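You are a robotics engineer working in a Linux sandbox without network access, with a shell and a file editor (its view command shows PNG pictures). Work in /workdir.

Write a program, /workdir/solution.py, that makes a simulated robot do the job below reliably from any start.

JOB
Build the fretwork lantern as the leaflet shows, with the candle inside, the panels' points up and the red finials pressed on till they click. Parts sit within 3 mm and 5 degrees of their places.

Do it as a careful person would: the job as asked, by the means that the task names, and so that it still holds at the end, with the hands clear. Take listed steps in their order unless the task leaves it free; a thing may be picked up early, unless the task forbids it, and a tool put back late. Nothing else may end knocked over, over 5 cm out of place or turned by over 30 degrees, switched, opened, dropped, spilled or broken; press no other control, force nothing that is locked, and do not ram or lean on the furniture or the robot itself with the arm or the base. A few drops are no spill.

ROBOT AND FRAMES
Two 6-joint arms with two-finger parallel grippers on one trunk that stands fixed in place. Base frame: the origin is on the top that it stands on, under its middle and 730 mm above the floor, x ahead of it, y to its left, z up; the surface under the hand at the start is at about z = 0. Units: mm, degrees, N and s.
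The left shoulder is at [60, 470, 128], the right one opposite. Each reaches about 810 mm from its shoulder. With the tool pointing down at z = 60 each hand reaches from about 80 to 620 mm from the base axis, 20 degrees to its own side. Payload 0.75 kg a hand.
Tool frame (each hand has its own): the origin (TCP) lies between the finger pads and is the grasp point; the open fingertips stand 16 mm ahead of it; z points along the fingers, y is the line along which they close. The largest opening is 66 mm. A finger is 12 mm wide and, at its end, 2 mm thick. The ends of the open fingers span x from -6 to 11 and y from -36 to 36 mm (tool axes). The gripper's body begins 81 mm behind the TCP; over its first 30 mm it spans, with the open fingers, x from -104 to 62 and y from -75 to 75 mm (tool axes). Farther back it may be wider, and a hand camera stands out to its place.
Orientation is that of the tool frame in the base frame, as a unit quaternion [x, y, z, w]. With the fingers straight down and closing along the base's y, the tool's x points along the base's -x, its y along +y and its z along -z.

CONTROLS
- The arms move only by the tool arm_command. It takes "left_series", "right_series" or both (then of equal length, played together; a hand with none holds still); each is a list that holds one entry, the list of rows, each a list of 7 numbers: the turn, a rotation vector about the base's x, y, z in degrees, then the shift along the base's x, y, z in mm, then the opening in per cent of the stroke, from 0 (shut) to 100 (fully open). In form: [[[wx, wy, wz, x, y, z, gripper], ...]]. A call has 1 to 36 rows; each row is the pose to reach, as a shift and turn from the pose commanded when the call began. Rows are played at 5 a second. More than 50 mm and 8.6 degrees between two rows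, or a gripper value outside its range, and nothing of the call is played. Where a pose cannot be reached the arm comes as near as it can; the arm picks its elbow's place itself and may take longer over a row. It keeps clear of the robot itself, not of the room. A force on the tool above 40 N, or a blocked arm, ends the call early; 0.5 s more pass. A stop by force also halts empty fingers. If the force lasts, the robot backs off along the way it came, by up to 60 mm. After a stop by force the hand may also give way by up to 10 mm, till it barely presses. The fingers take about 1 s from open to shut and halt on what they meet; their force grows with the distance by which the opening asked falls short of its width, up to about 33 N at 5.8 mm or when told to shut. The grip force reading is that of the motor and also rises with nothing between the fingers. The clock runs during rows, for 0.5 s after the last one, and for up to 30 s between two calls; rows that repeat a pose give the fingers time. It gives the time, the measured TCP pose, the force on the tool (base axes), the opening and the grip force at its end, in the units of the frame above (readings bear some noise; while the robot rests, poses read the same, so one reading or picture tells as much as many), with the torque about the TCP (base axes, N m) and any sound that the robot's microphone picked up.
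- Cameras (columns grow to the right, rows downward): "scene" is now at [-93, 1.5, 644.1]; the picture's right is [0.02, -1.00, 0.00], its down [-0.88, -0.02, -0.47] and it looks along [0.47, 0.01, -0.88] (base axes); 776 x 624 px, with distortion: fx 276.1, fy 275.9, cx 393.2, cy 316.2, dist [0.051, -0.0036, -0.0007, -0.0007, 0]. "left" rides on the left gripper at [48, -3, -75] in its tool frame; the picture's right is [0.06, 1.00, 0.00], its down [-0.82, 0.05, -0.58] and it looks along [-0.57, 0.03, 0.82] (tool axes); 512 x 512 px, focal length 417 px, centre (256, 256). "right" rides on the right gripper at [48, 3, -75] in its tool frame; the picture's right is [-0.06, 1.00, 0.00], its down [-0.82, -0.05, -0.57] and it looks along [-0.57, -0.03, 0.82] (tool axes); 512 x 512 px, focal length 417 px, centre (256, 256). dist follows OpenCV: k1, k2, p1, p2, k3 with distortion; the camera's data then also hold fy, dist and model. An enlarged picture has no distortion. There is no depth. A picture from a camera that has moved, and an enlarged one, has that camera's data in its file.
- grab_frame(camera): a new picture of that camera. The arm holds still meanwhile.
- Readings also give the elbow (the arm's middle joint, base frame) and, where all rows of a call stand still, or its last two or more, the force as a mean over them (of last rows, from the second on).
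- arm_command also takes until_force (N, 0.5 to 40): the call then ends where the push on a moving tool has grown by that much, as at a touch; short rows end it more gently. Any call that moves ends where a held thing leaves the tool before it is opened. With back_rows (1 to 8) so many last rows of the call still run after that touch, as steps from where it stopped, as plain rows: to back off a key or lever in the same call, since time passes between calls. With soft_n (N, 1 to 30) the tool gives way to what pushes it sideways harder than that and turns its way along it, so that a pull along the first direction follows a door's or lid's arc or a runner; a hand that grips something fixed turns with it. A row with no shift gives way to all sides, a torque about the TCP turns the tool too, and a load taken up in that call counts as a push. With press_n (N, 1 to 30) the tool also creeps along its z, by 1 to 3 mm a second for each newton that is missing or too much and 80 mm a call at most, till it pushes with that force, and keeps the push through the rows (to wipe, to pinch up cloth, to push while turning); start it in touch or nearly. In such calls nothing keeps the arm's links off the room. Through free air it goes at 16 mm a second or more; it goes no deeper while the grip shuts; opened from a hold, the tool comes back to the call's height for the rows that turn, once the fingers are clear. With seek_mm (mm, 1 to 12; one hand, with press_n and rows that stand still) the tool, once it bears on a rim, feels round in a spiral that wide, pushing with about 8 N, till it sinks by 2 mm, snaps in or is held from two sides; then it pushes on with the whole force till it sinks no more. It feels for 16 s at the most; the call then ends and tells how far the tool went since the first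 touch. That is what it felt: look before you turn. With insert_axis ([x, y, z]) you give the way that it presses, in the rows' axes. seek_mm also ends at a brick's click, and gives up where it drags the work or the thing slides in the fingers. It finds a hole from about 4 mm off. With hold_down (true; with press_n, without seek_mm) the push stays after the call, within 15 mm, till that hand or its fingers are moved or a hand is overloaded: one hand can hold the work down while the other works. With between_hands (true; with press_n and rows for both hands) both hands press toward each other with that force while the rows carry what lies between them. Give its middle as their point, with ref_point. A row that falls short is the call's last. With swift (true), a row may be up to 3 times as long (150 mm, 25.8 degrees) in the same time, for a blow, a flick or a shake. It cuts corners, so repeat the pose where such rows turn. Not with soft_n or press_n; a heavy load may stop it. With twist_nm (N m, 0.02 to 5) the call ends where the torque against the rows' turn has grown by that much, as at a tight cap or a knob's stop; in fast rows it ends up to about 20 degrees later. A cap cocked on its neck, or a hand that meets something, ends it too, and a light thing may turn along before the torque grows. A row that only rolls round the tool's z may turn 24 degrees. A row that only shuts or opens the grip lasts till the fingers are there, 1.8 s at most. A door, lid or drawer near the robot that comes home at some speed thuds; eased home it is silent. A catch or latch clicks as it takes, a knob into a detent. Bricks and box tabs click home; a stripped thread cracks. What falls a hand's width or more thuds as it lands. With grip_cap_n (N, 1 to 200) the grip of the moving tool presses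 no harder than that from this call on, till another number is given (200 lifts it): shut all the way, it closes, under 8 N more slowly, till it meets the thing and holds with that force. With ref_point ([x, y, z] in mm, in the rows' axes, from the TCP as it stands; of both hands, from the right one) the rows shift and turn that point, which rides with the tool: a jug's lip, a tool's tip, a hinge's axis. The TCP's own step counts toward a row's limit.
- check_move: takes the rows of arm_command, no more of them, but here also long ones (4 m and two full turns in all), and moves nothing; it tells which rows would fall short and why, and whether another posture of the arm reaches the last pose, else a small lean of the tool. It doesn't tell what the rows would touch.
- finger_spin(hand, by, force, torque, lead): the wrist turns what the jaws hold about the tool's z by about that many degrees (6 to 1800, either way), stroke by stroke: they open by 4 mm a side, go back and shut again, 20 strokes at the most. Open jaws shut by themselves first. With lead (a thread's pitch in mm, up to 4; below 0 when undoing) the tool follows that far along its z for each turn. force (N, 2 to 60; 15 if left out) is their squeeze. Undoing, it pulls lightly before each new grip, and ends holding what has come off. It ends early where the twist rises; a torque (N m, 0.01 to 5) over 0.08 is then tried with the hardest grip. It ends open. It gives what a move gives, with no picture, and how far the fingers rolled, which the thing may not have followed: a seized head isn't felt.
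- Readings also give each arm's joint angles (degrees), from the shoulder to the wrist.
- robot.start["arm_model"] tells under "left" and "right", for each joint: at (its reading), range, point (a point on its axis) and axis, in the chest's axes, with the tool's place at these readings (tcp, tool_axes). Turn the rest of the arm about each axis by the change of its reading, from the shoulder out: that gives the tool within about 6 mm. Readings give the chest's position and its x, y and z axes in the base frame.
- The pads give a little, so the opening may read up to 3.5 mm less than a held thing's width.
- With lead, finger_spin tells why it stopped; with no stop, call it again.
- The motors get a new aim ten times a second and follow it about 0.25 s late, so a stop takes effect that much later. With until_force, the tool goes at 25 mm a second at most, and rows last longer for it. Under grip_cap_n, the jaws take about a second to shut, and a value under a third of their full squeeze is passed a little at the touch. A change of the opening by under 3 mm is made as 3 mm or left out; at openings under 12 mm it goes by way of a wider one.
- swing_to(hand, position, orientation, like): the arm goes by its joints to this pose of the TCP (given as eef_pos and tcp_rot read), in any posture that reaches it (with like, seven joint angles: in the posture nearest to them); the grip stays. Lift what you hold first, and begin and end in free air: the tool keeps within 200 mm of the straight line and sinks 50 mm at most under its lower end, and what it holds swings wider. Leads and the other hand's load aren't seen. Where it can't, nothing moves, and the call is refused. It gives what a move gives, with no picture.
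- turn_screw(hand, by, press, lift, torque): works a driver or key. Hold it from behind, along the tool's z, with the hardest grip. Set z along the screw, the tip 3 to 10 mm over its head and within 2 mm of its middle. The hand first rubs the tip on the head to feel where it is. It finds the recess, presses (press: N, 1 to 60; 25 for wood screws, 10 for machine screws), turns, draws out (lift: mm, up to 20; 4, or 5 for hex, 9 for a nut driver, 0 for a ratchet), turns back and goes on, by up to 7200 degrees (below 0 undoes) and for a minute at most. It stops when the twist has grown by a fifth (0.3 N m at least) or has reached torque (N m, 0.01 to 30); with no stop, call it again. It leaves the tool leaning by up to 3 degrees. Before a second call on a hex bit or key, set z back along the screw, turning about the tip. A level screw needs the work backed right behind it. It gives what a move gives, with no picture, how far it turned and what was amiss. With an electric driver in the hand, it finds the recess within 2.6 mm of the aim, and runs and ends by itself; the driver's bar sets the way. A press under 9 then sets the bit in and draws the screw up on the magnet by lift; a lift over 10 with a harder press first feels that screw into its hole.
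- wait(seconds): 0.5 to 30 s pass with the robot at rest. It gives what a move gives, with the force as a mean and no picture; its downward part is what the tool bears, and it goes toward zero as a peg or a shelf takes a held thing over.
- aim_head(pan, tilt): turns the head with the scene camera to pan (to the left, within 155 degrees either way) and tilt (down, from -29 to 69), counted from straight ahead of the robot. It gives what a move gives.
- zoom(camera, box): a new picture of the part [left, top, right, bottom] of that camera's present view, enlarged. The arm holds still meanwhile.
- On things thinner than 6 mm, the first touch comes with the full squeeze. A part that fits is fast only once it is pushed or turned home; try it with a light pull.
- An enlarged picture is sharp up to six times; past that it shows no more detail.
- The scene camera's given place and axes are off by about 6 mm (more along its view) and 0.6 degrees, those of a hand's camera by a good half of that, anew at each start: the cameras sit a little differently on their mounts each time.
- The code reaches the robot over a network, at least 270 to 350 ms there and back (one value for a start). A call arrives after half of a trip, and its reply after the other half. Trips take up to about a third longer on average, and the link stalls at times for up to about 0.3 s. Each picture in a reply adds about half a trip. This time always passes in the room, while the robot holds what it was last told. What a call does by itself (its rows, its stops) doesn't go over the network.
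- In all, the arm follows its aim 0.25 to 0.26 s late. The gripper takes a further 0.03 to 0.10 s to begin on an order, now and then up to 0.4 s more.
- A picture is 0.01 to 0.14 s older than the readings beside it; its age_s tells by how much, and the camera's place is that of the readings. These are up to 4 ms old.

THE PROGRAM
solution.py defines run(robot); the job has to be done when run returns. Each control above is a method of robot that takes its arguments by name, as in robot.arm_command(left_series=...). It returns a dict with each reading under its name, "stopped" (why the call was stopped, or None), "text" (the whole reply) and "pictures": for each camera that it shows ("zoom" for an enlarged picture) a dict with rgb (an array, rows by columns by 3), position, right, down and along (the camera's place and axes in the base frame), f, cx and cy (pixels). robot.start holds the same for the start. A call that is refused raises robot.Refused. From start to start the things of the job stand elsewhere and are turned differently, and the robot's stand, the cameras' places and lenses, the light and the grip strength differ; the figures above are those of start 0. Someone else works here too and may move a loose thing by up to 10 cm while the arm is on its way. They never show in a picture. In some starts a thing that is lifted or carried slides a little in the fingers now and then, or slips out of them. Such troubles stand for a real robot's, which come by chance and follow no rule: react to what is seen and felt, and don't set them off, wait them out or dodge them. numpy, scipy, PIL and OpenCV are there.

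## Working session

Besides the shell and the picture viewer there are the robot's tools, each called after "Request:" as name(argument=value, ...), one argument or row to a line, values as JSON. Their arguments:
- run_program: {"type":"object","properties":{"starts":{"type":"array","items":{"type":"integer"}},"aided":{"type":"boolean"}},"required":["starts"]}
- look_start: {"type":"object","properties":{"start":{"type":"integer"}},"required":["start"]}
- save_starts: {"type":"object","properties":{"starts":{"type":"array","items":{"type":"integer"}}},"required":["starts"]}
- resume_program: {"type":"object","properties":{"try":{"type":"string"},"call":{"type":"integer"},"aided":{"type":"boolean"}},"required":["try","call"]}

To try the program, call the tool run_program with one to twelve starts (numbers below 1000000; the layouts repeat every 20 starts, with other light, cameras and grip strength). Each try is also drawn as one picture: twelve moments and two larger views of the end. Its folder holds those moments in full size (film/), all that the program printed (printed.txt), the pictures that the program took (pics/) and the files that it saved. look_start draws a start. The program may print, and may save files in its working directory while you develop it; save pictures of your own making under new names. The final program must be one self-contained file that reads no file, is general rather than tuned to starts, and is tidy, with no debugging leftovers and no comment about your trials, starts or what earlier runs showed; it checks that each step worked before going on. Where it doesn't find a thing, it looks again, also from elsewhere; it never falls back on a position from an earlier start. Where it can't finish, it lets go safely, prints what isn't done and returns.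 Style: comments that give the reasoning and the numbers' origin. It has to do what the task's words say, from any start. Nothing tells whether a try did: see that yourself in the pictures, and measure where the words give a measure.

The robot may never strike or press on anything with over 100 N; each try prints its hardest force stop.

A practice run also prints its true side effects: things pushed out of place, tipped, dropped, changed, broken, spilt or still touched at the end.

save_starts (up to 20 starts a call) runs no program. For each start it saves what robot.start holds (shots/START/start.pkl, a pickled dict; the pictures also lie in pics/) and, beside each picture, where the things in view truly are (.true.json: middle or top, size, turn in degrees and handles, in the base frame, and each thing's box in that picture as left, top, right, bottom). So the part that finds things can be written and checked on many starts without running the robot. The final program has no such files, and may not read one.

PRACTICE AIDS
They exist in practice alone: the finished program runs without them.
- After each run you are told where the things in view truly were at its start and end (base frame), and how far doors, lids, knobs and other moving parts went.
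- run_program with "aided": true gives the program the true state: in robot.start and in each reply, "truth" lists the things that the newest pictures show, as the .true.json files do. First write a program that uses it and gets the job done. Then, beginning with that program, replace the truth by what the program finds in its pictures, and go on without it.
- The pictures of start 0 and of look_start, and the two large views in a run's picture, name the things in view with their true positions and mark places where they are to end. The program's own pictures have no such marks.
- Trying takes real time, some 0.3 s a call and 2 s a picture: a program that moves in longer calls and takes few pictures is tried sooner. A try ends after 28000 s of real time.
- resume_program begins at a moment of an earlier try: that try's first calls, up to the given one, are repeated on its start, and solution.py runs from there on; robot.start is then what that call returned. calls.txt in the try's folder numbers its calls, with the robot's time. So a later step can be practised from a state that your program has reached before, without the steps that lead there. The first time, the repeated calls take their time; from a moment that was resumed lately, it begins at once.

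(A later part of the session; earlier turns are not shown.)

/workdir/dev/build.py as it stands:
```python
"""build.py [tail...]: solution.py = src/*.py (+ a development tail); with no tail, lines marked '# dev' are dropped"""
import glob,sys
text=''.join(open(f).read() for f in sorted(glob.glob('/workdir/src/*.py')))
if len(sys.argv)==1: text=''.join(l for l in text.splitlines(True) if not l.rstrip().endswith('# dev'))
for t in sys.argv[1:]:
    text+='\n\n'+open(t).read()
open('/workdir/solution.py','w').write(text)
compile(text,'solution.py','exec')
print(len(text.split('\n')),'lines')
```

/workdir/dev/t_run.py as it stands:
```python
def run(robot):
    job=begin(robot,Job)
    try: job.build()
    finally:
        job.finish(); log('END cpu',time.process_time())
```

```bash
cd /workdir && grep -v "settle\|lower" runs/027_start1/log.txt | cut -c1-170 | sed -n 1,400p | awk 'NR<=200'
```

```text
13 12    found post 0 [275.6, 330.0, 15.7, 0.4, -0.2, -0.1]
13 12    found post 0 [273.1, 168.4, 17.5, 0.2, 0.1, 0.4]
13 12    found post 0 [275.5, 223.0, 16.1, 0.7, 0.0, -89.9]
13 12    found post 0 [274.3, 275.7, 16.7, 0.2, -0.2, 90.4]
13 12    found panel 0 [396.8, 211.7, 3.7, 2.1, 1.6, 0.4]
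13 12    found panel 0 [398.9, 310.1, 2.4, -3.2, 1.4, 0.6]
13 12    found panel 0 [389.4, 256.6, 10.3, 1.4, 2.5, 1.0]
13 12    found panel 0 [394.8, 162.2, 6.0, -2.4, 3.5, -179.6]
13 12    found foot 0 [344.9, 35.1, -7.6, 0.4, 0.4, 75.2]
13 12    found roof 0 [419.8, -131.8, 3.8, -2.0, -6.3, 0.9]
13 12    found cowl 0 [219.4, -142.8, -7.2, 0.2, 0.4, 0.0]
13 12    found cup 0 [99.8, 49.2, -5.5, -0.0, -0.3, 0.0]
13 12    found candle 0 [111.4, -231.7, -4.0, -0.2, -0.1, -0.0]
13 12    found finial 0 [501.1, -267.9, -3.9, -0.5, -0.6, 0.0]
13 12    found finial 0 [341.6, -266.0, -4.4, -0.5, -0.9, -0.0]
13 12    found finial 0 [432.8, -312.5, -3.9, -0.6, -0.6, -0.0]
46 129 calibrated [341.9, 38.6, -0.1, -0.0, 0.0, 75.1] [ 4.3  -3.43 -9.5   0.03  0.28  0.01] [8, 7] [-0.34 -0.28  0.36  1.51 -0.74  0.61  1.45  0.87 -0.33 -0.08  0.08 -0.
46 129 checkpoint find_foot0
53 129    found post 0 [274.3, 336.3, 19.5, 0.1, -0.2, -0.1]
53 129    found post 0 [273.7, 174.0, 20.2, 0.2, -0.3, 0.1]
53 129    found post 0 [274.3, 228.4, 19.7, 0.5, -0.1, -90.0]
53 129    found post 0 [273.7, 281.9, 19.6, 0.0, -0.1, 90.6]
53 129    found panel 0 [400.1, 267.8, 6.5, 2.1, 0.7, 0.2]
53 129    found panel 0 [405.8, 320.8, 1.9, -2.4, -0.0, -0.1]
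53 129    found panel 0 [404.9, 220.2, 2.3, 0.1, -3.9, 179.8]
53 129    found panel 0 [402.9, 169.4, 4.0, 0.4, -3.8, 179.9]
53 129    found roof 0 [417.8, -129.0, 10.9, -2.3, -7.0, 0.9]
53 129    found cowl 0 [217.0, -140.3, -2.2, 0.1, -0.0, -0.0]
53 129    found cup 0 [96.5, 52.9, -0.2, 0.1, -0.9, 0.0]
53 129    found candle 0 [108.2, -229.6, 0.6, -0.0, -0.2, -0.0]
53 129    found finial 0 [505.7, -268.4, -2.9, -0.1, -0.4, -0.0]
53 129    found finial 0 [435.5, -313.3, -2.5, -0.1, -0.4, -0.0]
53 129    found finial 0 [342.8, -265.9, -3.0, -0.2, -0.4, 0.0]
53 129    found finial 0 [280.7, -271.1, -2.5, -0.2, -0.0, -0.0]
53 129 site [250.0, 45.0, 0.0, 0.0, 0.0, 75.0] 6.0 foot [341.9, 38.6, -0.1, -0.0, 0.0, 75.1]
53 129 checkpoint find_kit0
53 129 checkpoint clear_site0
53 129 foot direct left 0.1 lean 0 [341.9, 38.6, -0.1, -0.0, -0.0, -104.9] [250.0, 45.0, 0.0, -0.0, -0.0, -105.0]
55 153    seen 1.0 [ 0.36 -0.01  0.26  0.08 -0.07 -0.06]
62 166    hold [-0.08 -1.03 -0.46 -0.08  0.05 -0.01] 39.9
68 177    set down 1.0 [ 1.54 -1.29  0.25  0.03 -0.04 -0.12]
87 226 calibrated [251.7, 43.5, -0.2, -0.0, -0.1, -105.0] [-0.55  0.11  0.01  0.05  0.05 -0.04] [12, 11] [-0.42 -0.31  0.38  1.49 -0.73  0.57  1.55  0.83 -0.24 -0.1   0.0
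87 226 checkpoint place_foot0
87 226 cup direct left 5.1 lean 30 [96.5, 52.9, -0.2, -0.0, -0.9, 15.0] [251.7, 43.5, 17.0, -0.1, -0.0, -30.0]
89 235    seen 1.0 [ 0.14 -0.44  0.51 -0.21  0.87  0.  ]
95 246    hold [ 0.   -0.98 -0.31  0.11  0.46 -0.11] 44.2
98 252    try 0 miss [-0.49 -0.83  7.8 ] 7.8 turn [0.49 0.09 0.07] F [-2.1, 3.9, 0.4] reg [ 0.38 -0.35  0.05]
104 262    try 1 miss [ 0.57  0.39 -2.51] -2.5 turn [-0.18 -1.58 -0.4 ] F [-2.0, 4.2, -1.0] reg [ 0.19 -0.04  0.51]
109 269    left at 0.99 292 [-0.77  0.28  0.46  0.55  1.61 -0.  ]
109 269 checkpoint install1
109 269 candle direct right 1.7 lean 10 [108.2, -229.6, 0.6, -0.0, -0.2, -15.0] [251.7, 43.3, 20.2, 0.0, 0.0, -15.0]
112 281    seen 0.96 [ 1.31 -0.65 -0.05 -0.3  -0.43 -0.  ]
118 293    hold [ 0.39 -0.55  0.09 -0.37  0.14  0.09] 36.0
121 298       guides [-0.24  0.13]
121 298    try 0 miss [ 0.68 -3.4   4.02] 4.0 turn [-0.93  0.5   0.35] F [-1.1, -1.4, -1.0] reg [-0.45  0.05 -0.58]
127 308       guides [-0.07  0.09]
127 308    try 1 miss [-0.59 -0.76 -4.37] -4.4 turn [-0.    0.28 -0.04] F [-1.4, -3.0, -1.0] reg [-0.34 -0.04 -0.54]
132 316    left at 0.98 221 [-0.04 -0.48 -0.   -0.07  0.15  0.  ]
132 316 checkpoint install2
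132 316 post direct left 0.1 lean 0 [274.3, 228.4, 19.7, 0.5, -0.1, -90.0] [284.3, -13.0, 22.0, -0.0, -0.0, -105.0]
135 329    seen 0.92 [-0.46 -0.55  0.08 -0.43  0.36 -0.07]
141 341    hold [ 0.73 -0.72 -0.31 -0.17  0.19  0.19] 19.1
144 349    try 0 miss [2.47 1.45 3.94] 3.9 turn [0.86 0.08 0.32] F [-1.0, 1.9, -1.9] reg [0.28 0.06 0.39]
150 359    try 1 miss [ 1.07 -2.51 -0.1 ] -0.1 turn [-0.34 -0.39  0.09] F [-0.6, 0.7, 2.7] reg [ 0.16 -0.15  0.28]
157 371    try 2 miss [ 0.66 -1.25 -0.44] -0.4 turn [-0.22 -0.08 -0.17] F [1.4, -1.4, 3.3] reg [0.34 0.26 0.33]
164 383    try 3 miss [ 1.3  -1.61  0.8 ] 0.8 turn [-0.75 -0.27  0.39] F [-0.7, 3.9, -0.7] reg [0.29 0.12 0.34]
171 395    try 4 miss [-0.07 -0.19 -4.75] -4.8 turn [ 0.12 -0.03 -0.25] F [1.3, -3.3, -0.1] reg [0.48 0.11 0.28]
176 403    left at 0.9 368 [ 0.01  0.1  -0.25  0.03 -0.02  0.3 ]
176 403 checkpoint install3
176 403 post direct left 0.1 lean 0 [273.7, 174.0, 20.2, 0.2, -0.3, 0.1] [309.8, 73.2, 22.0, 0.0, 0.0, -15.2]
178 409    seen 0.9 [-0.53 -0.18 -0.23 -0.43  0.4  -0.14]
185 423    hold [ 0.98 -0.94  0.14 -0.04  0.36  0.33] 19.1
188 427    try 0 miss [0.02 0.17 8.4 ] 8.4 turn [ 0.18 -0.02  0.41] F [0.6, -0.1, -0.9] reg [-0.13  0.42  0.07]
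194 437    try 1 miss [ 1.26 -2.51 -0.03] -0.0 turn [-0.06 -0.03  0.02] F [0.9, -0.5, 7.2] reg [-0.08  0.14  0.09]
201 449    try 2 miss [ 1.82 -2.93 -0.07] -0.1 turn [-0.43 -0.26  0.04] F [0.1, 0.1, 2.1] reg [ 0.08 -0.   -0.02]
208 461    try 3 miss [ 2.   -2.3  -0.03] -0.0 turn [-0.79 -0.67  0.05] F [-0.1, -0.1, 4.1] reg [ 0.01  0.23 -0.01]
215 473    try 4 miss [-0.31  0.54 -0.82] -0.8 turn [-0.22 -0.23  0.01] F [-0.8, 1.0, -0.8] reg [ 0.16  0.29 -0.06]
222 485    try 5 miss [ 0.85 -3.03 -0.09] -0.1 turn [-0.66 -0.39  0.11] F [-0.8, -0.9, 5.1] reg [ 0.06 -0.01  0.02]
229 498    try 6 miss [ 1.75 -2.9   0.  ] 0.0 turn [-0.75 -0.46  0.1 ] F [1.5, -2.9, 5.5] reg [0.03 0.25 0.03]
236 510    try 7 miss [-0.08  0.29 -2.95] -3.0 turn [-0.18 -0.15 -0.32] F [0.5, -1.3, 0.0] reg [0.04 0.52 0.1 ]
241 518    left at 0.95 369 [-0.23 -0.03 -0.13  0.04 -0.    0.35]
241 518 checkpoint install4
241 518 post direct left 0.1 lean 0 [273.7, 281.9, 19.6, 0.0, -0.1, 90.6] [221.4, 96.9, 22.0, 0.0, 0.0, 74.5]
243 525    seen 0.89 [-0.37 -0.2  -0.25 -0.11  0.1  -0.76]
249 537    hold [ 1.97 -1.15  0.49  0.12  0.28  0.15] 19.1
252 541    try 0 miss [-0.45  0.16  9.64] 9.6 turn [0.27 0.26 0.14] F [0.1, 1.0, -1.5] reg [ 0.17  0.11 -0.11]
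258 551    try 1 miss [ 1.89 -1.44 -0.16] -0.2 turn [ 0.25 -0.19  0.16] F [-0.5, -1.2, 7.5] reg [-0.01  0.08 -0.07]
265 563    try 2 miss [-0.08  0.27 -4.92] -4.9 turn [0.13 0.01 0.39] F [0.2, 0.8, -1.1] reg [-0.08  0.03 -0.05]
270 571    left at 0.93 280 [ 0.19  0.14 -0.49 -0.04 -0.07  0.08]
270 571 checkpoint install5
270 571 post direct left 0.6 lean 10 [274.3, 336.3, 19.5, 0.1, -0.2, -0.1] [196.5, 9.2, 22.0, 0.0, 0.0, 164.4]
272 579    seen 0.93 [-0.7  -0.12  0.31 -0.09  0.12  0.13]
279 593    hold [ 1.06  0.34  0.4  -0.9   0.22  0.13] 19.1
283 604    try 0 miss [-1.4  -1.66  7.44] 7.4 turn [ 0.16 -0.06  0.23] F [-0.3, 1.0, -0.9] reg [ 0.18 -0.19 -0.04]
287 610    try 1 miss [-0.16 -2.51  0.32] 0.3 turn [-0.03 -0.01  0.22] F [0.2, 1.2, 4.7] reg [ 0. -0.  0.]
294 622    try 2 miss [ 0.08 -0.28 -6.65] -6.6 turn [ 0.12 -0.07  0.03] F [0.9, -2.7, 0.8] reg [-0.  0. -0.]
299 630    left at 0.93 309 [ 0.18  0.34 -0.07  0.21 -0.28  0.43]
299 630 checkpoint install6
299 630 panel direct left 0.5 lean 10 [405.8, 320.8, 1.9, -2.4, -0.0, -0.1] [297.6, 28.4, 22.0, 0.0, 0.0, 74.5]
302 642    seen 0.98 [-0.47 -1.01  1.01 -0.07 -0.91 -0.  ]
307 652    hold [ 1.33 -1.    0.13  0.    0.86  0.05] 2.6
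310 660       guides [-0.18 -0.17 -0.13 -0.04]
310 660    try 0 miss [-2.06 -2.26 23.97] 24.3 turn [0.58 0.4  0.01] F [3.3, -5.1, 2.1] reg [-0.15 -0.35  0.36]
318 675       guides [-0.18 -0.14 -0.15 -0.04]
318 675    try 1 miss [ 0.72 -1.75 -1.57] -1.1 turn [-0.71 -0.07  0.19] F [0.2, -1.4, 0.5] reg [0.15 0.28 0.28]
325 689       guides [-0.19 -0.15 -0.14 -0.06]
325 689    try 2 miss [-0.62 -1.27 -2.98] -2.8 turn [-0.22  0.07 -0.  ] F [1.0, -1.0, -0.4] reg [-0.04  0.35  0.39]
333 708    left at 0.91 78 [ 0.4   1.53 -0.35  0.65  0.19  0.02]
333 708 checkpoint install7
333 708 panel direct left 0.3 lean 10 [400.1, 267.8, 6.5, 2.1, 0.7, 0.2] [265.7, 84.7, 22.0, 0.0, 0.0, -15.5]
335 717    seen 0.97 [ 0.18  2.32 -1.95  0.42  1.14 -0.2 ]
341 729    SLID [-2.37 -1.28 -0.31  0.05 -1.65  0.16]
341 729    hold [-2.95 -1.28  0.08  0.12 -1.75  0.1 ] 2.6
344 735       guides [-0.2  -0.3  -0.14  0.2 ]
344 735    try 0 miss [-0.71  0.77 30.44] 30.5 turn [ 0.4  -0.18 -0.11] F [0.0, 0.1, 0.5] reg [0.32 0.22 0.61]
350 746       guides [-0.24 -0.26 -0.08  0.19]
350 746    try 1 miss [ 0.56 -0.72 -3.66] -3.6 turn [ 0.01 -0.04  0.06] F [-0.2, 0.0, -0.3] reg [0.2  0.18 0.77]
358 766    left at 0.98 83 [ 0.15  0.14 -0.34 -0.19  0.2   0.05]
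358 766 checkpoint install8
358 766 panel direct left 0.5 lean 10 [404.9, 220.2, 2.3, 2.5, 0.1, -0.1] [209.0, 52.7, 22.0, -0.0, -0.0, -105.6]
360 772    seen 1.0 [-1.8  -0.01  1.49  0.2   0.42  0.13]
366 784    hold [ 0.75 -0.75  0.54 -0.17  0.29 -0.01] 2.6
369 792       guides [-0.05  0.11 -0.11  0.19]
369 792    try 0 miss [ 0.76 -4.22 29.06] 29.5 turn [-0.6   0.19  0.03] F [2.0, -4.3, 2.1] reg [0.28 0.29 0.35]
377 808       guides [ 0.    0.04 -0.08  0.18]
377 808    try 1 miss [ 0.77 -0.67 -4.96] -4.9 turn [-0.11 -0.03  0.4 ] F [0.9, -1.5, 0.9] reg [0.17 0.27 0.25]
385 827    left at 0.87 84 [ 0.02  0.57 -0.07 -0.03  0.28 -0.12]
385 827 checkpoint install9
385 827 panel direct left 0.8 lean 10 [402.9, 169.4, 4.0, 2.4, 0.2, -0.1] [241.0, -4.1, 22.0, 0.0, 0.0, 164.6]
387 836    seen 1.0 [ 0.37  0.38 -0.21  0.02  0.12 -0.03]
394 850    hold [-0.6  -1.26  1.43  0.09 -0.23  0.07] 2.6
398 861       guides [-0.02  0.05 -0.05  0.08]
398 861    try 0 miss [-1.89  0.06 31.86] 31.9 turn [-0.02  0.    0.45] F [-1.1, 2.0, -0.8] reg [0.5  0.15 0.49]
406 876       guides [ 0.44  0.56 -0.    0.11]
406 876    try 1 miss [-0.1  -1.77 -0.37] -0.1 turn [-0.59 -0.3  -0.04] F [0.1, 1.8, -0.9] reg [0.38 0.16 0.22]
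413 888       guides [1.99 0.27 1.42 0.09]
413 888    try 2 miss [ 0.73  0.77 -3.98] -4.0 turn [-0.28  0.11 -0.22] F [0.7, -3.1, 0.6] reg [ 0.12 -1.08  0.6 ]
421 909    left at 0.97 74 [-0.06  0.02 -0.35  0.1   0.22 -0.01]
421 909 checkpoint install10
421 909 roof direct right 1.6 lean 10 [417.8, -129.0, 10.9, 3.7, -7.3, -89.0] [253.3, 40.3, 127.0, -0.0, -0.0, -105.6]
425 925    seen 0.92 [ 1.59 -0.95  1.68 -0.48  0.41  0.35]
431 937    SLID [ 0.38 -0.68  2.04  0.89 -0.46 -1.16]
431 937    hold [-0.4  -0.68  1.56  0.98 -0.65 -1.24] 34.0
434 942       guides [-0.03  0.4  -0.24 -0.11 -0.25  0.09 -0.18  0.43]
434 942    try 0 miss [-0.34 -1.55  7.64] 9.1 turn [-0.27  1.29 -0.08] F [-0.1, -0.6, -2.0] reg [ 0. -0.  0.]
440 954       guides [-0.08 -0.03 -0.24 -0.11 -0.18  0.19  0.02  0.19]
440 954    try 1 miss [-0.35 -0.9  -3.72] -3.6 turn [-0.05 -0.15  0.04] F [-1.6, -3.2, -2.4] reg [-0.  0.  0.]
445 963    left at 0.87 242 [ 0.45  0.61 -0.12  0.07  0.18  0.01]
445 963 checkpoint install11
445 963 finial direct right 1.5 lean 0 [280.7, -271.1, -2.5, -0.3, 0.1, 45.0] [285.3, -16.5, 137.0, 0.0, 0.0, 59.3]
447 973    seen 1.0 [ 0.11  0.59  3.01 -0.47 -0.24 -0.  ]
453 984    hold [-0.06 -0.58  0.11 -0.86 -0.69  0.06] 21.8
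456 990       guides [0.45 0.5 ]
456 990    try 0 miss [-1.59  0.76  2.6 ] 2.6 turn [-0.66  0.35 -0.24] F [0.8, 0.6, -0.7] reg [-0.29  0.39  0.01]
460 997       guides [0.26 0.55]
460 997    try 1 miss [ 0.34 -0.82 -1.72] -1.7 turn [ 0.18  0.07 -0.11] F [0.9, -1.3, -0.9] reg [-0.29  0.04  0.1 ]
467 1010       guides [0.43 0.51]
467 1010    try 2 miss [-1.02  1.23  0.65] 0.6 turn [ 0.36  0.19 -0.06] F [-0.9, -1.2, -0.6] reg [ 0.06  0.04 -0.21]
474 1022       guides [0.09 0.65]
474 1022    try 3 miss [-0.51  0.5  -2.88] -2.9 turn [ 0.15  0.05 -0.26] F [0.6, 1.0, -0.1] reg [-0.56 -0.09  0.16]
476 1029    ! arm_command None ['heard: snap']
476 1029    press 16 [ 1.69  2.24  0.29  1.69 -0.87 -0.05] [-1.1, -1.5, 11.6]
481 1034    left at 0.99 191 [-0.26  0.03  0.3   0.36  0.71 -0.13]
481 1034 checkpoint install12
481 1034 finial direct right 2.6 lean 20 [435.5, -313.3, -2.5, -0.1, -0.4, -0.0] [309.8, 72.3, 137.0, 0.0, 0.0, 59.5]
483 1044    seen 0.93 [-0.58  0.62  4.53 -0.13  0.2  -0.  ]
490 1057    hold [ 2.03 -0.84  1.83  0.53 -0.6   0.13] 20.5
493 1063       guides [0.48 0.57]
493 1063    try 0 miss [ 0.97  0.5  -0.68] -0.7 turn [-0.85  0.01 -0.53] F [2.5, 5.1, 1.2] reg [-0.89  0.16 -0.2 ]
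499 1074       guides [0.39 0.59]
499 1074    try 1 miss [-0.71 -0.15 -2.5 ] -2.5 turn [ 0.24 -0.24  0.09] F [2.4, 4.5, 1.4] reg [-0.19  0.61 -0.79]
501 1080    press 16 [ 0.69 -0.27  1.15  1.53 -0.73 -0.03] [-0.3, -4.0, 2.8]
502 1083    press 22 [ 1.41  2.96  1.06  2.33 -0.94 -0.07] [-0.9, -4.1, 6.7]
503 1087    ! arm_command None ['heard: snap']
503 1087    press 28 [ 2.09  4.23 -0.28  2.8  -1.45  0.2 ] [-0.2, -1.4, 10.4]
508 1092    left at 0.9 137 [-0.56  0.61 -0.4   0.28  0.31 -0.  ]
508 1092 checkpoint install13
508 1092 finial direct right 3.1 lean 20 [505.7, -268.4, -2.9, -0.2, -0.4, 15.0] [221.2, 97.3, 137.0, 0.0, 0.0, 104.4]
510 1100    seen 1.0 [-1.44  0.96  5.16 -0.35  0.31 -0.  ]
517 1112    SLID [-1.17 -0.77  2.17  0.09 -0.36 -0.03]
517 1112    hold [-2.24 -0.77  2.54  0.19 -0.42  0.06] 20.8
520 1120       guides [0.17 0.3 ]
520 1120    try 0 miss [-1.28 -2.68  8.07] 8.1 turn [ 0.95  0.49 -0.14] F [-0.5, -0.6, -0.3] reg [-0.93 -0.12 -0.04]
526 1131       guides [0.37 0.12]
526 1131    try 1 miss [ -1.07  -0.17 -10.78] -10.8 turn [-0.05  0.14 -0.39] F [1.8, 4.7, 0.8] reg [-1.12  0.51  0.21]
528 1137    press 16 [ 0.29  2.69 -0.19  1.78 -0.4   0.  ] [0.8, -0.5, 7.3]
529 1140    ! arm_command None ['heard: snap']
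529 1140    press 22 [ 0.73  3.74 -1.44  2.37 -0.54 -0.05] [-0.7, -4.1, 9.2]
534 1145    left at 0.87 196 [-0.11 -0.11  0.01 -0.08  0.29 -0.  ]
534 1145 checkpoint install14
534 1145 finial direct right 2.1 lean 10 [342.8, -265.9, -3.0, -0.1, -0.5, -15.0] [196.8, 8.8, 137.0, 0.0, 0.0, -0.5]
536 1154    seen 1.0 [ 0.31  0.26  0.99 -0.93 -1.35  0.  ]
543 1167    SLID [ 1.23 -0.54 -3.06 -1.01  0.49 -0.18]
543 1167    hold [ 0.98 -0.54 -3.04 -0.91  0.57 -0.19] 21.1
546 1173       guides [0.41 0.56]
546 1173    try 0 miss [ 0.7   2.29 10.53] 10.5 turn [0.1  0.1  0.07] F [-0.1, 1.6, -0.4] reg [-0.98  0.3  -0.17]
551 1182       guides [0.5  0.61]
551 1182    try 1 miss [ 0.1  -0.68 -4.18] -4.2 turn [-0.14  0.23 -0.19] F [-0.5, 0.6, -0.2] reg [-0.79 -0.06 -0.17]
553 1189    ! arm_command None ['heard: snap']
553 1189    press 16 [-0.35  1.68 -0.14  1.81 -0.4  -0.31] [0.6, 0.2, 12.8]
```

View /workdir/runs/027_start1/film.png

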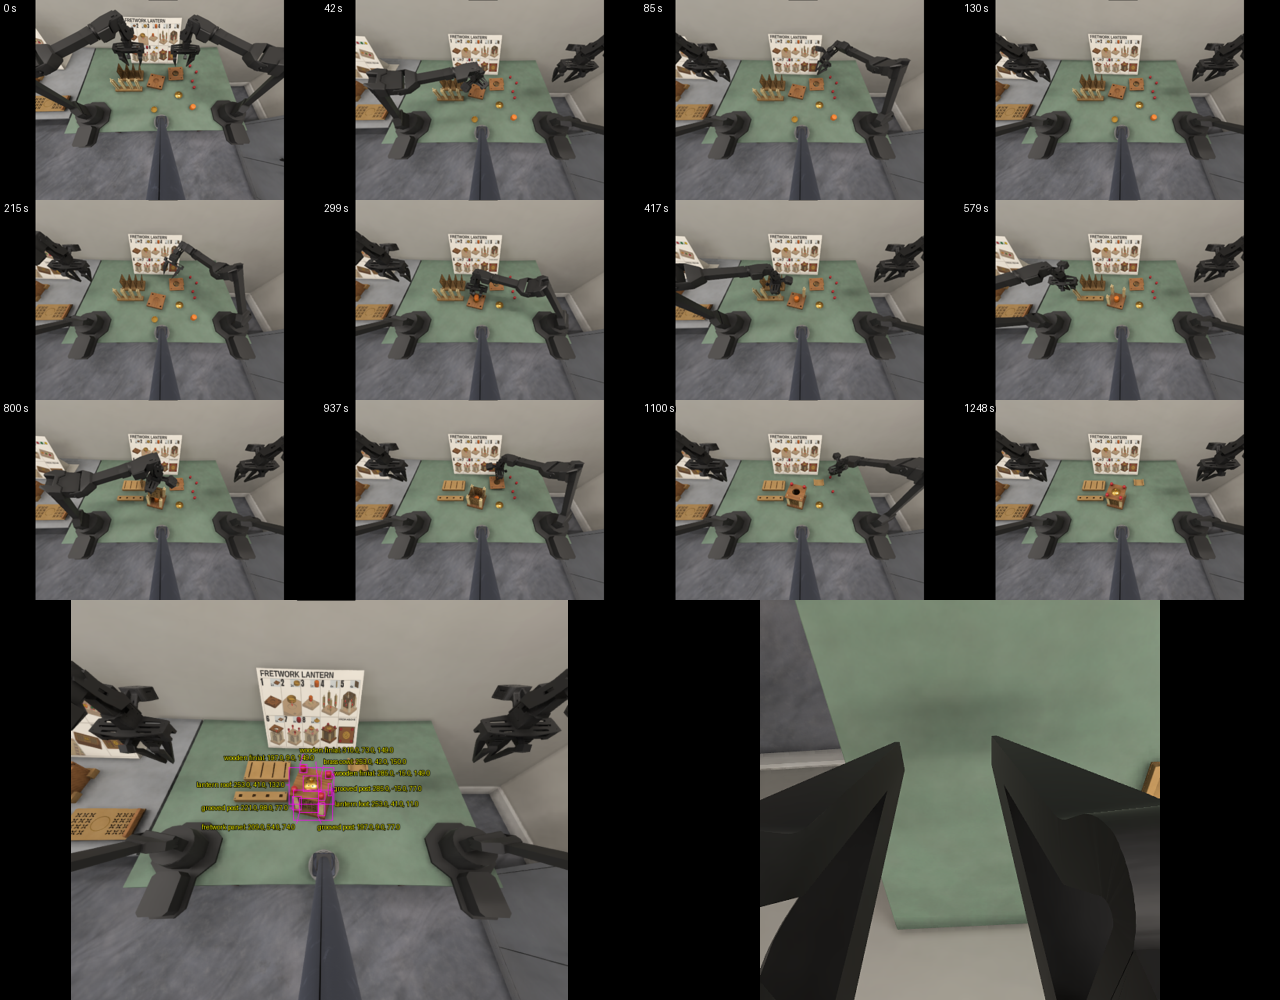

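```bash
cd /workdir && df -h . | tail -1 && du -sh runs/027_start1 && python3 dev/build.py dev/common.py dev/t_run.py
```

```text
/dev/vda        252G  3.2G   78G   4% /
270M	runs/027_start1
1958 lines
```

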